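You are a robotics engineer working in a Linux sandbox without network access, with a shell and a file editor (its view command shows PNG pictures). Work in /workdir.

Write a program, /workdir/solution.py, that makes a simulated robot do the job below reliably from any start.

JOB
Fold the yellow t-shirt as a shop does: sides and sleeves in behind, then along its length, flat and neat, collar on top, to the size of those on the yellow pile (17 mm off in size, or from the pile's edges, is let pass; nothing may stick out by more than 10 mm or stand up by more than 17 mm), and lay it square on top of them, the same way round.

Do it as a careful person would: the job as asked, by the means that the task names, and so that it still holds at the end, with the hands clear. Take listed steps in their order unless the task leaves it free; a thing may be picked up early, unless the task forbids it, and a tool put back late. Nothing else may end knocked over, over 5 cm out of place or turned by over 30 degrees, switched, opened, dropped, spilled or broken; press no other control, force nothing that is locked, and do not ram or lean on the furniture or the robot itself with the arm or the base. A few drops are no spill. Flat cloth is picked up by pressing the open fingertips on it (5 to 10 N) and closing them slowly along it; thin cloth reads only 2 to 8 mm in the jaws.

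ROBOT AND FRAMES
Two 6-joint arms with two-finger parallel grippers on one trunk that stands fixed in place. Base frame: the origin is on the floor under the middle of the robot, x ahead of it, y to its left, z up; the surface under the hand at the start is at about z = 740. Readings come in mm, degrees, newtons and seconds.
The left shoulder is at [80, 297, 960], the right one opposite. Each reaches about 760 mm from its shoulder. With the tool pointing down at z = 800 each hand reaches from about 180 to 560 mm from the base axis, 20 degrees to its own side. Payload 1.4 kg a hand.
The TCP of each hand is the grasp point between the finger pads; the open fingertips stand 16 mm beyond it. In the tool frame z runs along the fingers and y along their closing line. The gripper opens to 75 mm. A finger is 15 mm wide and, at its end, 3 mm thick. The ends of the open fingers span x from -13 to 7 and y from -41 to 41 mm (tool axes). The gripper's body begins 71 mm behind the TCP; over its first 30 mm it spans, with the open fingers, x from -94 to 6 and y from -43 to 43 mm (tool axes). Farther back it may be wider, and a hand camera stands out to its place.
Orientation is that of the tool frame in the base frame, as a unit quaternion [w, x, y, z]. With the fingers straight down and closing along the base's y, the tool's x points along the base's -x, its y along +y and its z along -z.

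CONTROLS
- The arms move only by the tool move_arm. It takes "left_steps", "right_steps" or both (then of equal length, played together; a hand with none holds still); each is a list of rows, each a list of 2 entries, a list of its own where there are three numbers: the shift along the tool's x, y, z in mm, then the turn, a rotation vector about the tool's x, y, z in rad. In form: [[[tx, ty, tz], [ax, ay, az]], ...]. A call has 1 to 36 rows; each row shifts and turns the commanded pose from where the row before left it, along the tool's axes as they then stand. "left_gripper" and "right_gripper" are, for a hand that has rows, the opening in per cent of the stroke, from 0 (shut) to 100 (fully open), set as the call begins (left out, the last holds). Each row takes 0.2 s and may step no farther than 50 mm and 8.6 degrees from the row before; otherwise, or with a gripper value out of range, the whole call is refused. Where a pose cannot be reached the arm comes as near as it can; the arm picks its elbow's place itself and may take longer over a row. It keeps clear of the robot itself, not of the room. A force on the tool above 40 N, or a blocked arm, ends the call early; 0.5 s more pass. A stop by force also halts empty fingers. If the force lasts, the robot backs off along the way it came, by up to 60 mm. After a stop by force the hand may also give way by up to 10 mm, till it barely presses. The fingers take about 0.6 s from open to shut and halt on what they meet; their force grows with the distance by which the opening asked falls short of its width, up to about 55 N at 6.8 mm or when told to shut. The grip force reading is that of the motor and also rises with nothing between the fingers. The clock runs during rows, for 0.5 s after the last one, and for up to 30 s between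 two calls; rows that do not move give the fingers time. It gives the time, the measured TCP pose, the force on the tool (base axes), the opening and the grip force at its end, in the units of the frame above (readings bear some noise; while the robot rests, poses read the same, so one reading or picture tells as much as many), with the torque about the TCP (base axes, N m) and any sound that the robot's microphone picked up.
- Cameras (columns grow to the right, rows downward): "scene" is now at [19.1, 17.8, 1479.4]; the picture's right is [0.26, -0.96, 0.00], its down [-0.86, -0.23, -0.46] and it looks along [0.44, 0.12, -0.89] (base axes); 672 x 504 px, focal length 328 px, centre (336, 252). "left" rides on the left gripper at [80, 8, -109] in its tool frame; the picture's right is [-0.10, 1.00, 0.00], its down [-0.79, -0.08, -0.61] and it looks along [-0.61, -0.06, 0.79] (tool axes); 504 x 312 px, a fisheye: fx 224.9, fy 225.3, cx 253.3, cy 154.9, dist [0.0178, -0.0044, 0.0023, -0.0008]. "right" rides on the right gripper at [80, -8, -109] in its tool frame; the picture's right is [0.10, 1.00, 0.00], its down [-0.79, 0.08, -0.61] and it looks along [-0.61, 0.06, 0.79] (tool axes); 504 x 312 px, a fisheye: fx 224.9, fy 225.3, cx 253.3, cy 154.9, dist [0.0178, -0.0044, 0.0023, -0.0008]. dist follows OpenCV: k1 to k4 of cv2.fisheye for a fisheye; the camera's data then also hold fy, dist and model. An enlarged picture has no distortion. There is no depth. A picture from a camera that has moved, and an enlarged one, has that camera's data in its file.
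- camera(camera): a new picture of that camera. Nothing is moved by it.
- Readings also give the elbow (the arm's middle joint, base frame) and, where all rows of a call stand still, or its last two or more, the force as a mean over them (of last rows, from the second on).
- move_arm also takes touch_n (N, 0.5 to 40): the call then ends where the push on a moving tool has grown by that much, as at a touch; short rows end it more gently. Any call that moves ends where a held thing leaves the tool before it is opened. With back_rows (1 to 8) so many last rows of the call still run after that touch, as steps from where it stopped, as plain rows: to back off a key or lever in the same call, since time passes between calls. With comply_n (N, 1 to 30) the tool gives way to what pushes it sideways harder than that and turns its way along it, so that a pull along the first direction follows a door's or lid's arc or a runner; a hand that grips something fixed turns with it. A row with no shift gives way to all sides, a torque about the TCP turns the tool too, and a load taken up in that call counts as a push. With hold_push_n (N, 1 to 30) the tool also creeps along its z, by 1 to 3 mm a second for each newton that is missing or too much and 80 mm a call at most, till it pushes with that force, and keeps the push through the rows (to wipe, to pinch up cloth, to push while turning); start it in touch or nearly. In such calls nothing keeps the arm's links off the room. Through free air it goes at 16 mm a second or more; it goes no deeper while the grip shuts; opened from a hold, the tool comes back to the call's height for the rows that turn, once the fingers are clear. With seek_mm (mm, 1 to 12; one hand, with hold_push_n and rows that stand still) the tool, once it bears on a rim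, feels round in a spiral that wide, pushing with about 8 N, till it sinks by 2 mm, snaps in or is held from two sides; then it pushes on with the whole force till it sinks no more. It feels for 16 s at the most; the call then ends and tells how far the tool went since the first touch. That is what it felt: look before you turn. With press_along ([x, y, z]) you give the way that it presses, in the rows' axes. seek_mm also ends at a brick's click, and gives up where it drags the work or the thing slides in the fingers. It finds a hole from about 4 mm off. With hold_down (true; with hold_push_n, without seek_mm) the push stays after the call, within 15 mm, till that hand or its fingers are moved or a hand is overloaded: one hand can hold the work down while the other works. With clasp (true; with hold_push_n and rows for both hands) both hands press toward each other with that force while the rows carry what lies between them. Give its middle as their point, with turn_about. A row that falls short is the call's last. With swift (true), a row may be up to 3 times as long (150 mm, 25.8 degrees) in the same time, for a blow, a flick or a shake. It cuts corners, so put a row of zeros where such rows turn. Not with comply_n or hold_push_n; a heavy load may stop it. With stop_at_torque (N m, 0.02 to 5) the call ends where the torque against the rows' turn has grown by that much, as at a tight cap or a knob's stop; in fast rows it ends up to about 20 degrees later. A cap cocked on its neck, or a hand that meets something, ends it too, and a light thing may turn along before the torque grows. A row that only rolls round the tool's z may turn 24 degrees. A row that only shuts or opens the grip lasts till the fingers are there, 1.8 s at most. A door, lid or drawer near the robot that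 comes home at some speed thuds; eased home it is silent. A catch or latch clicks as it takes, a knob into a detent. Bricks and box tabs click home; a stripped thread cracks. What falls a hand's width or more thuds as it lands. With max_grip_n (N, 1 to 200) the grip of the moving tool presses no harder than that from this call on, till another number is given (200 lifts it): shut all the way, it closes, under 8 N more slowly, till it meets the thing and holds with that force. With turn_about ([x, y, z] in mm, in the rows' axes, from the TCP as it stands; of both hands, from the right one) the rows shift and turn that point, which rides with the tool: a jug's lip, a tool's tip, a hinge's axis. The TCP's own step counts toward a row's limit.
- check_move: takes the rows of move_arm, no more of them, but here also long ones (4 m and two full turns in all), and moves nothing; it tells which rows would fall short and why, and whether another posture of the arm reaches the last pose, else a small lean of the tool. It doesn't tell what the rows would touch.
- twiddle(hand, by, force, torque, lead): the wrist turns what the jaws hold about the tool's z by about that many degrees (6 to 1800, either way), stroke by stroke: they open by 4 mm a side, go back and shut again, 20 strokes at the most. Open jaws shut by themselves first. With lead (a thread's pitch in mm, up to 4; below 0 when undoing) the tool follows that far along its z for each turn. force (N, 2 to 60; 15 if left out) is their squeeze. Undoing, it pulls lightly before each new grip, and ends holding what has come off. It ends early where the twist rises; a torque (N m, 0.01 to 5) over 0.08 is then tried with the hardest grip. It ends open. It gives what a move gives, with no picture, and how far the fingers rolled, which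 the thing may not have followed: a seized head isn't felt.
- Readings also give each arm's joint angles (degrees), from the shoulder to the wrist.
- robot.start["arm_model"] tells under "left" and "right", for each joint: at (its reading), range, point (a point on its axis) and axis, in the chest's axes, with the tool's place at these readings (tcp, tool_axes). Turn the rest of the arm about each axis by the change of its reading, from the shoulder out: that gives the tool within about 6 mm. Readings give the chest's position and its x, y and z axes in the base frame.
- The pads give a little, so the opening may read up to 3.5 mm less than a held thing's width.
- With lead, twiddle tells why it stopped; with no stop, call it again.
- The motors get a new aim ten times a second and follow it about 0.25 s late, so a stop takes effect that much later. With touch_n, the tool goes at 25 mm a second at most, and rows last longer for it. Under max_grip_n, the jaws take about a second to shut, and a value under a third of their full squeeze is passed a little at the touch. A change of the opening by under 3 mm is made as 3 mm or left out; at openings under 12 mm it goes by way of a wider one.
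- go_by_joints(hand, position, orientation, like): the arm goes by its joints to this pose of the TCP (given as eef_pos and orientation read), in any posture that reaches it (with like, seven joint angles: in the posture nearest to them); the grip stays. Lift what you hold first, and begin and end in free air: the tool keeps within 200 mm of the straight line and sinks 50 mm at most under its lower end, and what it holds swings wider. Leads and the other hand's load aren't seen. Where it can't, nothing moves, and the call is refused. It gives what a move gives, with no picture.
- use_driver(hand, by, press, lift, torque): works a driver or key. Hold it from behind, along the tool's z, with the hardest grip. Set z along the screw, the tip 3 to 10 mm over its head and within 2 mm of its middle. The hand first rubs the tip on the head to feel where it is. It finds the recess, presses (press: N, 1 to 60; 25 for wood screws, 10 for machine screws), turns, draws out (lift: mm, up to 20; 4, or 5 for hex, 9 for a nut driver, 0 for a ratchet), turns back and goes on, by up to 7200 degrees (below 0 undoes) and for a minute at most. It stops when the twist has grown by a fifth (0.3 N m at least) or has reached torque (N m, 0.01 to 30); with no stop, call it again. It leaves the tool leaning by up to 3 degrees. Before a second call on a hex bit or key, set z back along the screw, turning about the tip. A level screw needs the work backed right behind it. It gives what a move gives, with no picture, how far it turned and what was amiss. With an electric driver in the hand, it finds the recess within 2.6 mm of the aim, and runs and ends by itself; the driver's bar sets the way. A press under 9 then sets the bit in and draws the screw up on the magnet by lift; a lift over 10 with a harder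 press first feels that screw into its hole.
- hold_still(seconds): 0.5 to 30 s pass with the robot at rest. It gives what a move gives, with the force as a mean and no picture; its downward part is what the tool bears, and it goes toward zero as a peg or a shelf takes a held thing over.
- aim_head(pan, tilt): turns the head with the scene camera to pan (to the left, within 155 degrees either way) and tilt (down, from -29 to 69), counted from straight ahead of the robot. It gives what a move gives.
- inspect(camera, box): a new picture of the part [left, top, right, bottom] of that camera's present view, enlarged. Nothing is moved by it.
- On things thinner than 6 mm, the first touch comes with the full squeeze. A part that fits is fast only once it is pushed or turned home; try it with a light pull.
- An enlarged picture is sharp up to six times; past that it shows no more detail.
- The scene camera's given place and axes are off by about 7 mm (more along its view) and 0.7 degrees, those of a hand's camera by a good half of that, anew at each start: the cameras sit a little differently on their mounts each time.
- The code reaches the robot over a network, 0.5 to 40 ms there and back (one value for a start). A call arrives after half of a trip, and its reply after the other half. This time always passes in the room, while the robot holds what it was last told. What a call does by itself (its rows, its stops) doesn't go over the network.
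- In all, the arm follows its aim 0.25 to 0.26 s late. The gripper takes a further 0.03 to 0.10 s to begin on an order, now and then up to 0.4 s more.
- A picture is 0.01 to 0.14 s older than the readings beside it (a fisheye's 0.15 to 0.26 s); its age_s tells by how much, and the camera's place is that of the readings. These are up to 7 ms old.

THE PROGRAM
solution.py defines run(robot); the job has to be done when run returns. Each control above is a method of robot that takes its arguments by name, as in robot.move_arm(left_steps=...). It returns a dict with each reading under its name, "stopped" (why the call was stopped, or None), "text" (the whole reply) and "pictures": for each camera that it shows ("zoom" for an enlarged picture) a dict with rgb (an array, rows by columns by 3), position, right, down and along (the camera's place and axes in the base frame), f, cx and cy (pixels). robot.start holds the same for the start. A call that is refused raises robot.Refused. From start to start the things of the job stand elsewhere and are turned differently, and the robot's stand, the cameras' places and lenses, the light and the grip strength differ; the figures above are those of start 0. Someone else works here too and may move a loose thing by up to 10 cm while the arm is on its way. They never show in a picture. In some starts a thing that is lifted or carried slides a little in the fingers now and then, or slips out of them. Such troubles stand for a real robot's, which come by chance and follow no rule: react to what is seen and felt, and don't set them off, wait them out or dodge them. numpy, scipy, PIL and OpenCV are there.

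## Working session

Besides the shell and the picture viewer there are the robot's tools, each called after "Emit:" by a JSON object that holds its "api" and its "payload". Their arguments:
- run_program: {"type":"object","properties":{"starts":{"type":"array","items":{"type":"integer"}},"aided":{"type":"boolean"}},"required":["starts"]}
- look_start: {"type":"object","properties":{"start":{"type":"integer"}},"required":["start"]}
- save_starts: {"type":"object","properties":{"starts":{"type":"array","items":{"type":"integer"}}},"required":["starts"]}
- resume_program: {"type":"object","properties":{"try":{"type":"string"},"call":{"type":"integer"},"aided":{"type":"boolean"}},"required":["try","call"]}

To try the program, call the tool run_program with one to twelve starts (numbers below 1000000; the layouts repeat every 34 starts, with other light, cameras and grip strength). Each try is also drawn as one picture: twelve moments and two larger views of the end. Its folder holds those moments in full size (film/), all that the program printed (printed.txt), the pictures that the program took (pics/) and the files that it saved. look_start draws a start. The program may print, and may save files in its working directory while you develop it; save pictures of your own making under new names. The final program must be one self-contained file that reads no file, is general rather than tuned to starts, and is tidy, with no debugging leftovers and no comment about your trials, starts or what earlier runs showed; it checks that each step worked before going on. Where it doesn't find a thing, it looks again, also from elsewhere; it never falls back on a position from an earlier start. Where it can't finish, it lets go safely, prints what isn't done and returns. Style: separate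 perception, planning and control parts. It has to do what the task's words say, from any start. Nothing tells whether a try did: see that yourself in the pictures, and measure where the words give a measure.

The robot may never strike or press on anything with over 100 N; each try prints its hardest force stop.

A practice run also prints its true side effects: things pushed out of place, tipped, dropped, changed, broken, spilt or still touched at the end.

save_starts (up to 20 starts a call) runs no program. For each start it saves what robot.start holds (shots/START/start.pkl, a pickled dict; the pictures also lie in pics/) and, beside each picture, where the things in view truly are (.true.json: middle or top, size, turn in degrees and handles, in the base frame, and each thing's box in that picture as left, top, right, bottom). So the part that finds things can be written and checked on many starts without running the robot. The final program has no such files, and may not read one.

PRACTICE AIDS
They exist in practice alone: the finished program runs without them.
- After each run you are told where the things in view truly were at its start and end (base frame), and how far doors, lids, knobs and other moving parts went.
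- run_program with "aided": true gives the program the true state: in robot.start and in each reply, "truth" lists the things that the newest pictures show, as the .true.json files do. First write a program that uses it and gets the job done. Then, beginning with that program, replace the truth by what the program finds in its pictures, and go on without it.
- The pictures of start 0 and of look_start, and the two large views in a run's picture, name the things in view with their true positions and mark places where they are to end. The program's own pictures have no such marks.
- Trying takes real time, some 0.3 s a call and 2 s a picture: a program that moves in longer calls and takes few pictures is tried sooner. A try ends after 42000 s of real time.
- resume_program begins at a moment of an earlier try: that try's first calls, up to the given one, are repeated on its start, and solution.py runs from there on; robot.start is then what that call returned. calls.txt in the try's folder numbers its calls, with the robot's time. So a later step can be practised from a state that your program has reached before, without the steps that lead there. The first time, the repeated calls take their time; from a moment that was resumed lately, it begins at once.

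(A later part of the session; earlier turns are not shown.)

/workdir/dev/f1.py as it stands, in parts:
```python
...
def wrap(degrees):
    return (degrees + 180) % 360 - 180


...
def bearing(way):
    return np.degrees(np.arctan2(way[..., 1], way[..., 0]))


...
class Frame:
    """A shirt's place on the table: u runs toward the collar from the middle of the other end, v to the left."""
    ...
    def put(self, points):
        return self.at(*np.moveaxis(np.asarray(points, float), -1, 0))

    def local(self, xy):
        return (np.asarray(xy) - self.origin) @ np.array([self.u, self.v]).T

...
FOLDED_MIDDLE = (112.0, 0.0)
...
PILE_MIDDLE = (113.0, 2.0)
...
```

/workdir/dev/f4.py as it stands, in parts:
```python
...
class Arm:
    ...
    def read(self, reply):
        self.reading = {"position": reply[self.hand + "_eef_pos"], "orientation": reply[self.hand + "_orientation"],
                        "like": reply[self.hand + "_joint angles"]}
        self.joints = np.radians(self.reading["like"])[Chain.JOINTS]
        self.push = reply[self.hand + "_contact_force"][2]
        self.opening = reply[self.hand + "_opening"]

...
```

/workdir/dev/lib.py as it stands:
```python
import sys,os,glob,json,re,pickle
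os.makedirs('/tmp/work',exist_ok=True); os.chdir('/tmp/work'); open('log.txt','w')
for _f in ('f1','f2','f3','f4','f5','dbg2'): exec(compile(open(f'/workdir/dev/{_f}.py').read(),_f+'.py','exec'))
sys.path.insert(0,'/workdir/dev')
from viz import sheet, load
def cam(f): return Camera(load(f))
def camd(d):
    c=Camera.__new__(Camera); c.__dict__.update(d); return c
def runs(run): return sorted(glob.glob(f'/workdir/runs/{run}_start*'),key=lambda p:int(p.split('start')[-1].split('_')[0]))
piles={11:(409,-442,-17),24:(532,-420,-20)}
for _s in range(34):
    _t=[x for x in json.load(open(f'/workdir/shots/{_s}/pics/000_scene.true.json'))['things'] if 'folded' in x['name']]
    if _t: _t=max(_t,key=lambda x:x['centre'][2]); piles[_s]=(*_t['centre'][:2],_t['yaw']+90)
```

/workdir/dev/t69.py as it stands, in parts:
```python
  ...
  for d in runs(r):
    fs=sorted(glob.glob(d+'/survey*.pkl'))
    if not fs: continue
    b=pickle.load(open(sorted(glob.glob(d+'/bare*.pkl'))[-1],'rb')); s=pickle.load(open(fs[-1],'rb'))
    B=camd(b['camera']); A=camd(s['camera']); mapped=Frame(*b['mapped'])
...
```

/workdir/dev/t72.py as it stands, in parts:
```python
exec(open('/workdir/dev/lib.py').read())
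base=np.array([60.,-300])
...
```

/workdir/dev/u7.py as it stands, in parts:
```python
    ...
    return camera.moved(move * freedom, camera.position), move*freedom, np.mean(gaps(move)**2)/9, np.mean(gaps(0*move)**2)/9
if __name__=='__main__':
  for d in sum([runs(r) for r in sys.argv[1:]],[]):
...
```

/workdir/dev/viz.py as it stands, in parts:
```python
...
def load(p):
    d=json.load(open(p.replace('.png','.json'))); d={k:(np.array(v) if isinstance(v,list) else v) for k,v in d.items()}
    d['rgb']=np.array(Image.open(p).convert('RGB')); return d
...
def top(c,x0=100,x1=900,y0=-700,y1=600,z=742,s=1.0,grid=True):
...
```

View /tmp/b.png

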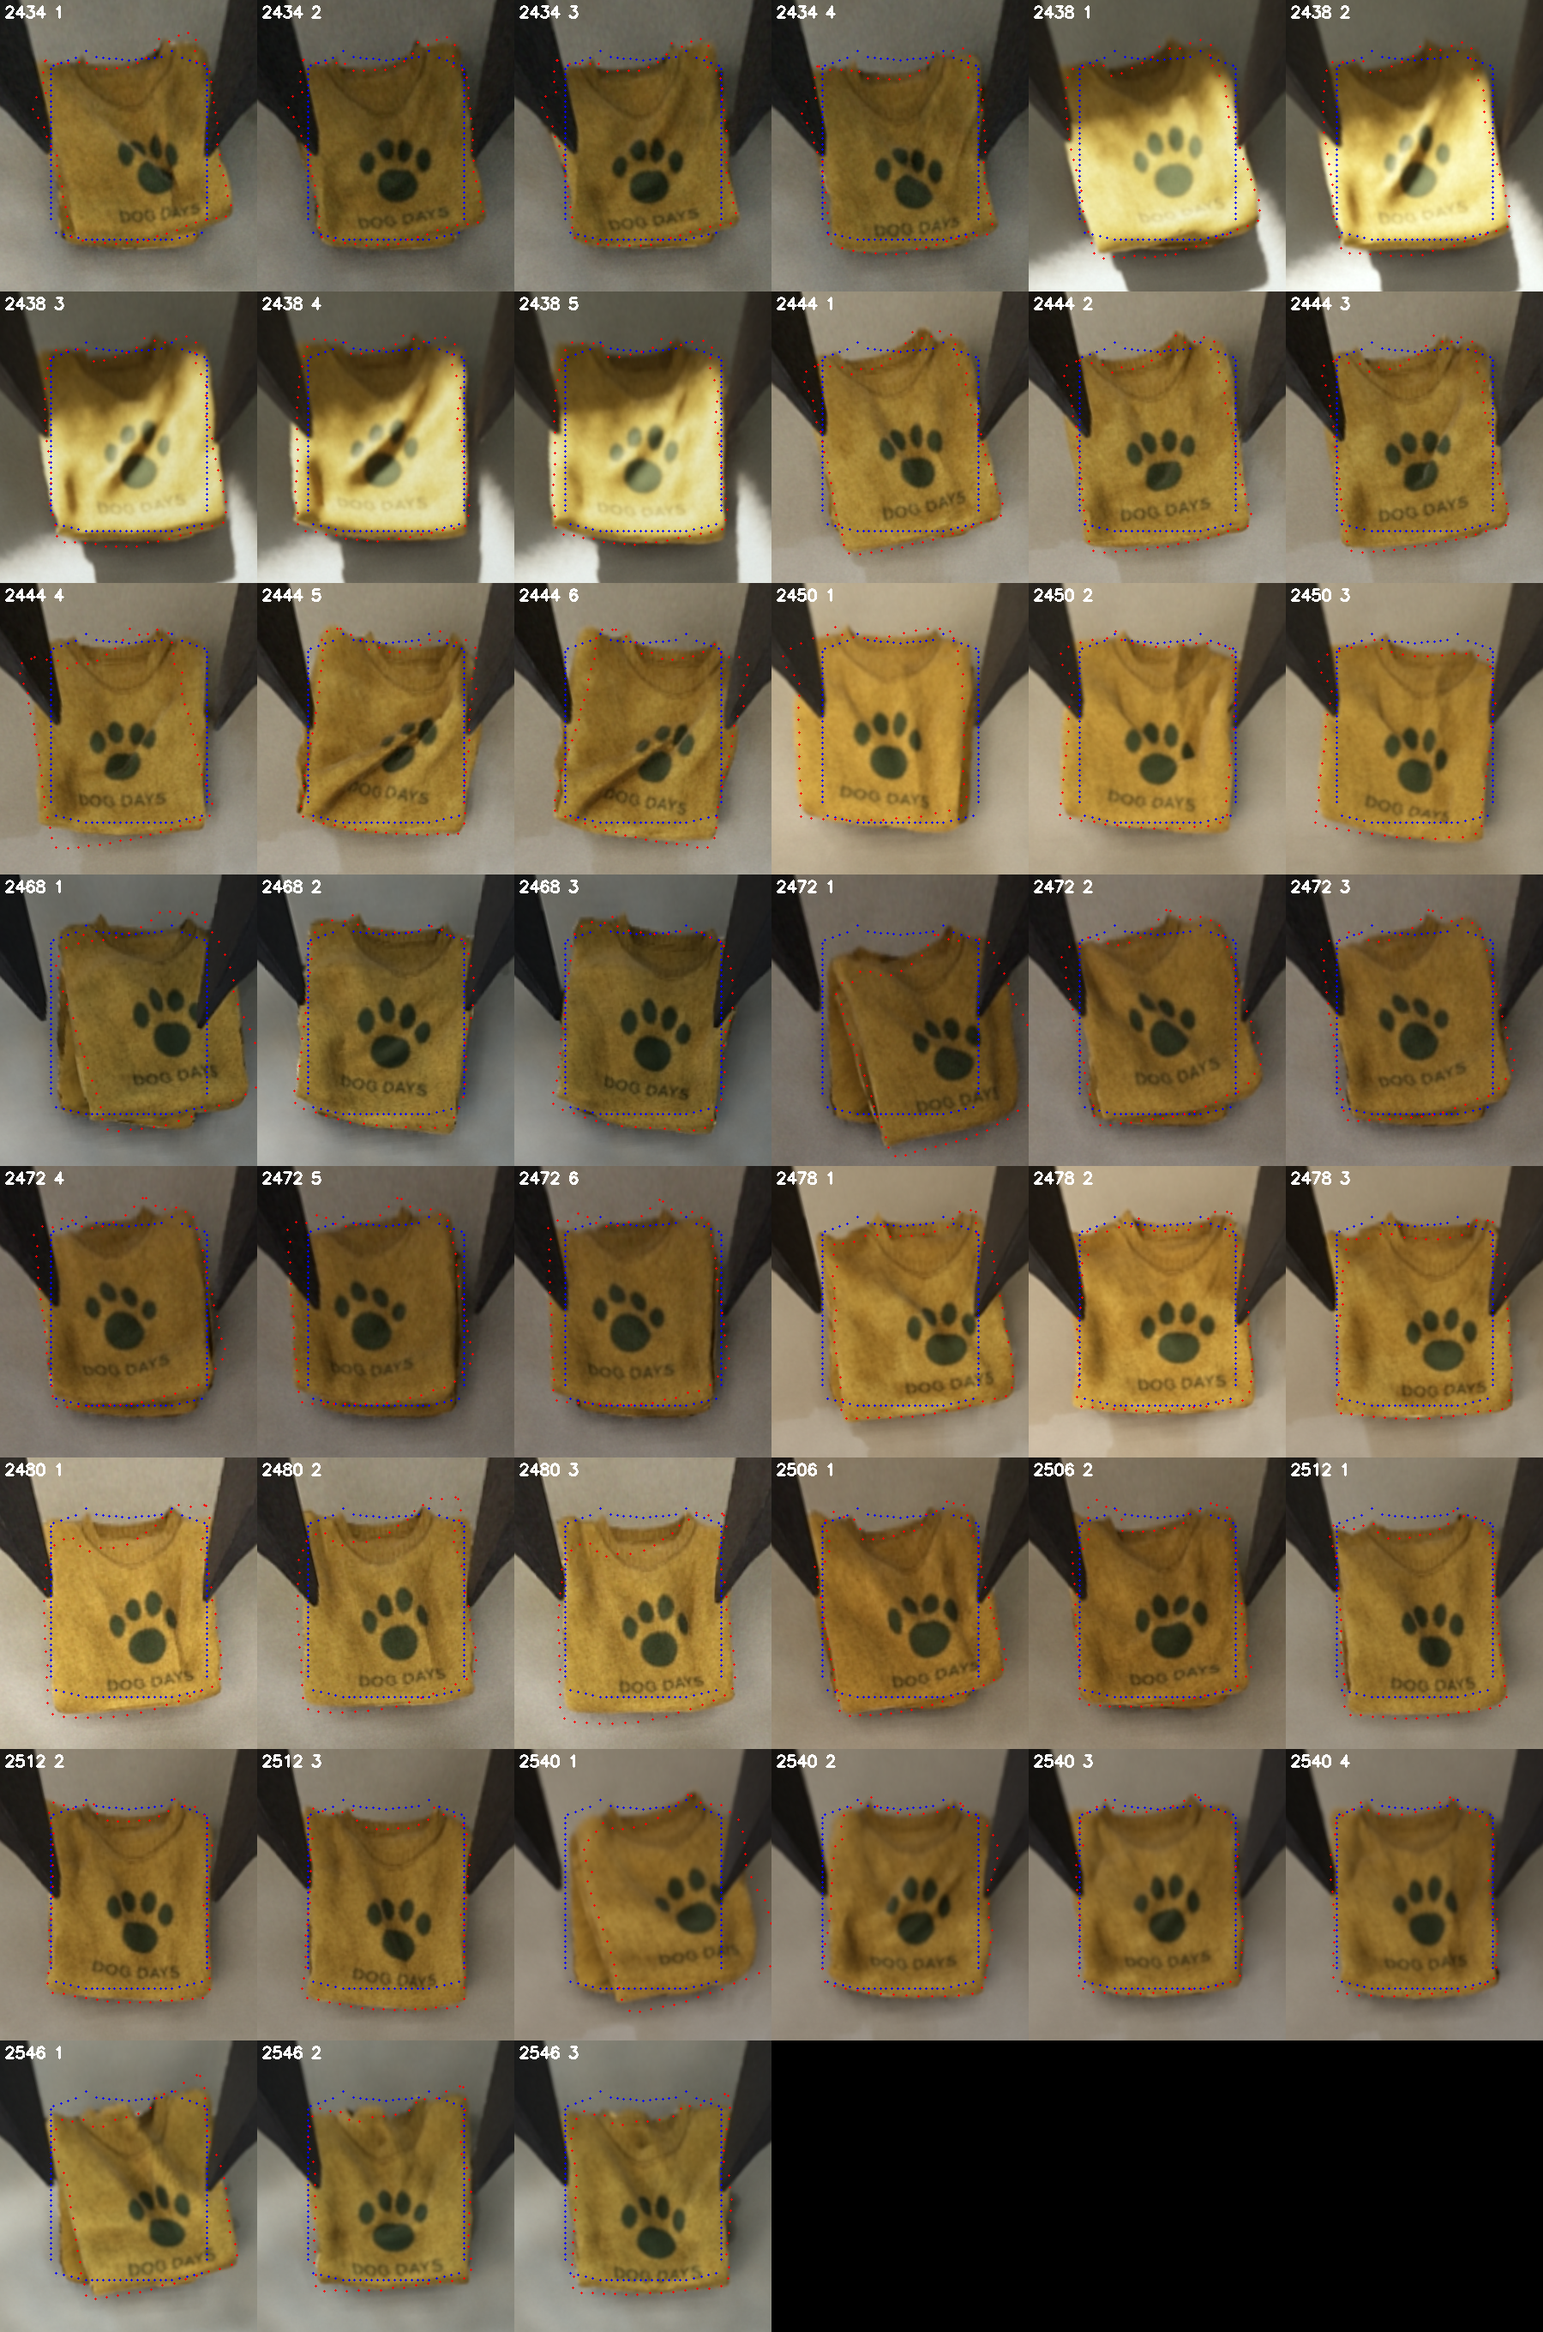

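```bash
cd /workdir/dev; cat > t73.py <<'E'
exec(open('/workdir/dev/lib.py').read())
import ast
def truth_pose(s):
    T=s['truth']; top=T['top']; slab=Frame(top[0][:2],top[1]); t=T['shirt']
    c=slab.local(np.array(t['corners'])[:,:2]); c=c[np.argsort(np.arctan2(c[:,1],c[:,0]))]
    neck=slab.local(t['neck'][:2]); cen=slab.local(t['centre'][:2])
    a=[bearing(c[3]-c[0])-90, bearing(neck-(c[0]+c[3])/2), bearing((c[1]+c[2]-c[0]-c[3]))]
    return cen,np.array(a),c,neck
def data(rs=('031','032','033','034','035','036')):
  for r in rs:
    for d in runs(r):
        bs=sorted(glob.glob(d+'/bare*.pkl'))
        if not bs: continue
        b=pickle.load(open(bs[-1],'rb'))
        for f in sorted(glob.glob(d+'/survey*.pkl')):
            s=pickle.load(open(f,'rb'))
            if 'shirt' in s['truth'] and 'top' in s['truth']: yield d.split('start')[-1]+'-'+f[-5],b,s
if __name__=='__main__':
  R=[]
  for n,b,s in data():
    cen,a,c,neck=truth_pose(s)
    if not s['found'] or np.abs(cen).max()>45: continue
    pile=Frame(*s['pile']); o=pile.local(Frame(*s['found']).put(FOLDED_MIDDLE))-PILE_MIDDLE; an=wrap(s['found'][1]-pile.angle)
    R.append(np.r_[o-cen,an-a,an-a.mean()]); print(n,cen,a,'|',o-cen,round(an-a.mean(),1))
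  R=np.array(R); print(len(R),R.mean(0),R.std(0))
E
python3 t73.py | tail -100; grep -E "print|union|SURVEY" ../runs/036_start2444/log.txt
```

```text
2264-1 [-27.5  36.4] [ 1.5 -6.1 -5.5] | [ 22.9 -42.2] 9.6
2265-1 [-10.8  12. ] [ 0.5 -1.  -0.9] | [ 11.4 -11.3] 0.3
2268-1 [-5.5  7.4] [2.  1.3 0.7] | [ 7.5 -4.2] -0.8
2269-1 [-11.4   0.2] [ 0.9 -4.6  0.8] | [13.8 -3.2] 0.7
2273-1 [-10.2   4.6] [-1.5  1.2  1.1] | [15.4 -0.5] 2.3
2274-1 [-1.   2.8] [ 1.7 -1.5  0.6] | [8.6 1.6] -3.2
2275-1 [-10.2  -9.5] [-2.4  0.2 -2.3] | [ 6.4 -6.9] 3.7
2275-2 [-12.5  -2.8] [-2.7  1.  -1.4] | [ 5.6 -8.7] -1.6
2275-3 [-12.5   1.7] [-0.7  4.4  0.8] | [ 5.5 -6.3] -0.4
2276-1 [-8.9 -6.8] [-5.4 -9.4 -5.4] | [6.6 5.4] 2.9
2277-1 [-8.3  4. ] [-7.4 -2.9 -4.5] | [ 7.2 -1.3] 6.0
2279-1 [-11.1  -4.8] [3.2 3.4 1.7] | [11.3  2.4] 0.2
2283-1 [-9.4 12.7] [-3.7 -1.5 -3.5] | [12.7 -4.5] 4.3
2289-1 [-7.8  9.2] [-3.4 -7.9 -5.6] | [ 5.5 -5.6] 1.5
2293-1 [-2.5 -4.4] [ 1.  -0.2  1.2] | [ 2.9 -7.1] -2.0
2298-2 [-31.4  44.1] [22.2  7.1 19.1] | [ 13.9 -16.3] -3.1
2298-3 [-26.  29.] [14.8 -7.2 14.9] | [ 18.7 -32.9] -7.6
2310-1 [-25.2  41.7] [17.9 19.9 16.8] | [-0.2  2.7] 1.8
2310-2 [-13.5   1.2] [-2.3 -0.2  0.7] | [ 8.6 -3.3] -2.3
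2332-2 [-15.5  40.5] [13.6 -7.6 16.1] | [ 16.9 -38.4] -13.8
2342-2 [-21.5  24.1] [ 6.4 -0.6  9.9] | [ 14.  -15.5] -10.7
2342-3 [-26.1  16.1] [13.5  5.1  8.6] | [ 11.1 -37.8] -30.2
2342-4 [-23.3  31.9] [20.9 16.6 19.2] | [ 21.2 -13.2] -16.8
2342-5 [-21.   28.5] [22.1 15.9 14.1] | [13.1 -2.8] 3.8
2344-2 [-10.1   9.1] [9.  7.2 4.5] | [12.2 -3.9] -5.4
2351-1 [-12.3   5.5] [2.4 0.6 0.5] | [13.6 -5.2] -2.0
2359-1 [-9.3  8.7] [-3.3 -4.2 -6.5] | [13.  -7.9] 3.8
2363-1 [-14.  12.] [ 2.5 -2.3  1.7] | [  8.8 -11.3] -2.1
2366-1 [-22.6  43.3] [13.3 15.4 15.6] | [-4.4 -8.9] 3.8
2366-2 [-9.8 14.8] [-2.6 -2.7 -3.8] | [  5.2 -10.3] -4.8
2366-3 [-13.1   8.6] [1.  0.8 0.1] | [ 1.7 -9.3] -4.0
2370-1 [-25.2  28. ] [12.6 10.1 10.4] | [ 4.6 -4.8] 7.2
2370-2 [-6.9 10. ] [9.5 4.3 5.6] | [8.  0.4] 6.3
2370-3 [-6.6  4.7] [ 7.1 -1.   4.1] | [ 8.  -1.1] 9.8
2370-4 [-4.9  1. ] [ 4.8 -2.9  3.7] | [ 9.4 -2.5] 10.8
2370-5 [-6.6  4.7] [ 2.1 -2.1  3.3] | [ 4.7 -0.4] 7.2
2373-1 [-14.  18.] [-2.5 -4.8 -1.3] | [ 8.2 -4.3] 0.3
2373-2 [-9. 10.] [ 0.6 -3.5 -0.3] | [ 9.6 -4.9] -1.0
2376-1 [-15.   26.5] [15.1 14.5 13. ] | [ 5.8 -4. ] 2.3
2376-2 [-12.9   9.1] [2.7 2.6 0.9] | [ 8.3 -4.3] 0.3
2378-1 [-25.   26.4] [14.2 10.4 10.2] | [  6.5 -10. ] -5.7
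2378-2 [-20.   17.2] [10.7  5.6  5.6] | [ 4.  -8.9] -8.9
2400-1 [-28.1  39.8] [18.8 20.4 20.3] | [ 5.4 -9.3] -5.5
2400-2 [-28.1  39.8] [18.8 19.3 18.5] | [  9.2 -22.4] -17.7
2400-3 [-28.1  39.8] [18.9 19.8 18.7] | [ 13.6 -24.2] -17.1
2400-4 [-26.3  36.4] [17.3 17.1 16.6] | [ 16.4 -18.4] -17.0
2400-5 [-26.   31.3] [17.9 17.3 16.9] | [ 7.8 -6.6] -7.3
2404-1 [-25.1  32.4] [14.6 10.9 13.3] | [0.6 0.2] 3.4
2404-2 [-17.8  21.5] [ 7.9 -0.5  4.1] | [  9.9 -10.3] -2.3
2410-1 [-23.5  36. ] [12.1  9.7 11.4] | [ 0.8 -1.9] 7.2
2410-2 [-17.9  10.3] [-0.9 -9.9 -6.4] | [ 8.7 -6.8] 1.4
2412-1 [-21.4  38.4] [13.3 14.8 13.3] | [ 3.3 -3.1] 3.5
2412-2 [-1.9  8.8] [-0.8 -0.8  2. ] | [17.  -4.2] -0.1
2412-3 [-13.    3.4] [-2.2 -2.   0.5] | [13.7 -0.7] 2.5
2434-1 [-3.7 -5.2] [ 8.  11.  12.6] | [ 6.4 -3.4] 1.0
2434-2 [-6.  -0.7] [ 9.5 10.9 12.5] | [ 5.7 -4.8] -1.8
2434-3 [-8.1  2.9] [6.3 9.1 9.5] | [ 6.8 -3.9] 0.6
2434-4 [-13.6   0.3] [5.2 7.8 9.2] | [ 2.6 -3.1] -0.2
2438-1 [-13.8   1.3] [12.8 17.1 12.8] | [-0.7 -2.6] 0.2
2438-2 [-14.1   6.6] [ 7.  14.   9.6] | [ 0.2 -4. ] 0.2
2438-3 [-13.4   0.4] [ 6.5 11.3  6.9] | [-0.2 -3.8] -0.4
2438-4 [-11.8   8.8] [-2.   5.   0.6] | [ 3.8 -3. ] 1.4
2438-5 [-16.4   6.7] [-1.4  3.9 -0.3] | [ 4.4 -1.3] 1.8
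2444-1 [-14.9  -0.3] [13.8 15.5 13.9] | [ 0.6 -4.2] -0.1
2444-2 [-15.9   7.8] [ 6.5 11.7 10.3] | [-1.1 -8.2] -0.4
2444-3 [-15.7   4.7] [ 9.5 10.4  9.3] | [-0.8 -5.7] -0.4
2444-4 [-16.1  14.2] [1.1 4.8 3.8] | [-3.6  0.3] 8.4
2444-5 [-15.4  -1.6] [-4.3 -8.  -3.2] | [ 4.7 -5.6] -1.2
2444-6 [-19.5  -2.1] [-6.4 -9.1  1. ] | [  1.6 -10.4] -8.7
2450-1 [-6.9 21. ] [-3.6 -1.3  1.9] | [11.5 -0.3] 2.2
2450-2 [-13.2   8.2] [-4.4 -3.9  0.1] | [ 7.9 -1.8] -2.6
2450-3 [-20.8   5.5] [-5.9 -5.9 -2.7] | [4.5 1.1] -1.6
2468-1 [  0.4 -19.7] [17.6 17.6 19.7] | [ -7.3 -19.1] -0.8
2468-2 [-10.9   9.2] [-1.7  3.3  4.7] | [ -1.  -11.6] -8.7
2468-3 [-15.    6.2] [-1.7  1.9  3.3] | [  0.9 -10.7] -8.2
2472-1 [-23.9 -41. ] [20.7 16.9 15.3] | [-4.8 -9.5] 4.0
2472-2 [-1.4 -1.8] [12.4 18.7 14. ] | [ 0.9 -3.6] -0.4
2472-3 [-1.3  2.7] [ 8.3 15.7 13.6] | [ 1.6 -5.6] -1.7
2472-4 [0.2 8.9] [ 4.4 12.   9.9] | [ 5.  -8.7] 0.8
2472-5 [ 0.5 17.9] [-0.7  7.2  4.7] | [ 5.1 -9.4] 3.1
2472-6 [-4.  15.8] [-3.   5.2  3. ] | [ 8.5 -8.3] 3.0
2478-1 [-12.5 -18.4] [10.   3.6  8.8] | [ 3.1 -5.3] -0.9
2478-2 [-10.3  -3.8] [ 0.8 -2.2  3.6] | [ 5.8 -5.8] -0.1
2478-3 [-14.9  -8.6] [ 2.  -2.4  3.3] | [ 1.2 -4.6] -0.7
2480-1 [-18.6  -4. ] [5.6 3.8 3.4] | [-0.2  1.1] 0.5
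2480-2 [-15.5   0.8] [2.4 3.9 2.1] | [4.1 0.7] 2.9
2480-3 [-21.7  -3.6] [3.  2.8 1.8] | [-4.9  0.5] 0.5
2506-1 [-12.7  -5.9] [12.6 12.  13.2] | [ 1.5 -3.5] -0.7
2506-2 [-12.    2.1] [5.1 7.1 6.1] | [ 5.4 -4.9] -0.8
2512-1 [-21.5  -0.1] [6.4 5.7 5.8] | [-0.8 -7. ] -1.6
2512-2 [-15.1   7.9] [0.4 1.9 0.7] | [  0.8 -11.4] -2.0
2512-3 [-21.6   5.3] [2.1 1.5 0.8] | [-1.3 -8.3] -4.0
2540-1 [-12.5 -32.3] [15.5 11.2 11.7] | [  1.5 -10.7] 4.3
2540-2 [-18.1  -8.5] [-4.6 -0.  -0.7] | [10.2 -6.1] -3.2
2540-3 [-15.2   1.8] [-0.3  5.6  4. ] | [10.9 -4.7] -0.9
2540-4 [-19.2   1. ] [-0.1  4.4  2.8] | [12.3 -1. ] -0.4
2546-1 [-15.4 -16.2] [11.9 12.8 12.9] | [ 6.8 -4.6] -0.8
2546-2 [-16.4  -1.7] [0.2 4.  4.4] | [ 6.7 -5.3] -0.3
2546-3 [-21.1  -3.4] [0.6 3.  2. ] | [ 5.5 -7.9] -1.6
142 [ 6.7 -6.7 -0.5  0.6 -0.5 -0.2] [6.  7.5 6.2 6.1 6.2 5.7]
  print [-6.8  4.5] 10.0 score 0.84
  print [-6.9  5.5] 8.3 score 0.91
  union [ 8.7  3.7 -5.9] cost 9.8 overhang [18.5 34.2 42.1]
SURVEY (array([-8. , -4.6]), 14.263790789329931) misfit [22.1 21.7]
  print [ -9.2 -17. ] 8.9 score 0.77
  union [ 8.5  0.1 -5.7] cost 10.5 overhang [15.2 28.1 37.2]
SURVEY (array([-10.7,  -0.4]), 9.147729014093159) misfit [19.8 11.4]
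  print [-9.  12.8] 11.1 score 0.72
  union [ 8.8 -0.1 -5.8] cost 8.5 overhang [16.9 25.9 30.2]
SURVEY (array([-10.3,  -1. ]), 9.289479238865027) misfit [19.5 12.1]
  print [-6.  -3.9] 16.4 score 0.73
  union [ 4.5 -0.8 -6.3] cost 14.5 overhang [ 8.  27.2 30. ]
SURVEY (array([-13.4,  14.5]), 11.599623670857966) misfit [24.9 28.4]
  print [ 2.9 -4.6] -6.0 score 0.57
  union [-2.3  9.7 -2.1] cost 10.6 overhang [15.  25.6 33.7]
SURVEY (array([-4.5, -7.2]), -6.372939897588196) misfit [10.8 14.9]
  print [  1. -10.] -6.2 score 0.66
  union [ 2.3 11.2 -1. ] cost 12.4 overhang [15.3 24.6 30.7]
SURVEY (array([-11.6, -12.6]), -13.571464636092884) misfit [25.1 28.8]
  print [ -5.9 -24.2] -22.0 score 0.69
```

```bash
cd /workdir; ls dev; cat dev/mkf.sh; cat dev/d4.py; wc -l dev/f[1-5].py
```

```text
base.py
coll.pkl
ctl.py
ctl0.py
ctl1.py
d0.py
d1.py
d2.py
d3.py
d4.py
d5.py
dbg.py
dbg2.py
ends.py
f1.py
f1_030.py
f1_031.py
f1_032.py
f1_033.py
f1_034.py
f1_035.py
f2.py
f3.py
f3_030.py
f3_031.py
f3_032.py
f3_033.py
f3_034.py
f3_035.py
f3_036.py
f3_old.py
f4.py
f4_030.py
f4_031.py
f4_032.py
f4_033.py
f4_034.py
f4_035.py
f5.py
f5_030.py
f5_031.py
f5_032.py
f5_033.py
f5_034.py
f5_035.py
fake.py
fake2.py
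fit1.py
fit2.py
fit3.py
fit4.py
fit5.py
fit6.py
fit7.py
fit8.py
fit9.py
head.py
job0.py
job1.py
job10.py
job11.py
job2.py
job3.py
job4.py
job5.py
job6.py
job7.py
job8.py
job9.py
kin.py
kin0.py
kin1.py
kin2.py
kin3.py
lib.py
mk.sh
mkf.sh
off.py
p10.py
p11.py
p12.py
p13.py
p14.py
p15.py
p16.py
p17.py
p18.py
p19.py
p2.py
p20.py
p3.py
p4.py
p5.py
p6.py
p7.py
p8.py
p9.py
p9a.py
per.py
per2.py
per3.py
pk.py
probe1.py
reach.py
sheet.py
stereo.py
t1.py
t10.py
t11.py
t12.py
t13.py
t14.py
t15.py
t16.py
t17.py
t18.py
t19.py
t2.py
t20.py
t21.py
t22.py
t23.py
t24.py
t25.py
t26.py
t27.py
t28.py
t3.py
t30.py
t31.py
t32.py
t33.py
t34.py
t35.py
t36.py
t37.py
t38.py
t39.py
t4.py
t40.py
t41.py
t42.py
t43.py
t44.py
t45.py
t46.py
t47.py
t48.py
t49.py
t5.py
t50.py
t51.py
t52.py
t53.py
t54.py
t55.py
t56.py
t57.py
t58.py
t59.py
t6.py
t60.py
t61.py
t62.py
t63.py
t64.py
t65.py
t66.py
t67.py
t68.py
t69.py
t7.py
t70.py
t71.py
t72.py
t73.py
t8.py
t9.py
tl.sh
tops.py
u1.py
u2.py
u3.py
u4.py
u5.py
u6.py
u7.py
u8.py
viz.py
zs.py
#!/bin/sh
# mkf.sh tail.py : development build;  mkf.sh : final build
cd /workdir/dev
if [ -n "$1" ]; then cat f1.py f2.py f3.py f4.py f5.py dbg2.py "$@" > ../solution.py
else cat f1.py f2.py f3.py f4.py f5.py | grep -vE '^\s*(if astray: )?(note|state|keep|peek|probe|hard|shot)\(' > ../solution.py; fi
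python3 -m py_compile ../solution.py

if VAR % 2: SWING_PIVOT = (140, 0)

_square_up = Job.square_up
def square_up(self, packet, overlook, guess):
    try:
        found = _square_up(self, packet, overlook, guess)
        if _count.get("survey", 0) > 1:
            plan = Slide(packet, found, found.moved((-11, -7)), -1, 50, True)
            note(f"NUDGE side -1 at flatten by {offset(plan.end, found)}")
            self.hands.hover(plan.pinches)
            self.slide(packet, plan, self.hands.pinch(plan.pinches))
            found = self.locate(packet, overlook, plan.end)
        return found
    finally:
        note(f'OVERHANG {overlook.overhang():.0f}')
        self.hands.park()
        place = place_on(overlook.pile, packet)
        keep("end", View(self.eyes.close_up(place.put(rectangle(-60, 290, 170)), 800), 800), place, [], z=800, u=(-60, 290), v=(-160, 160))
Job.square_up = square_up
_run = run
def run(robot):
    _run(Spy(robot))
   679 dev/f1.py
   202 dev/f2.py
   523 dev/f3.py
   483 dev/f4.py
   184 dev/f5.py
  2071 total
```

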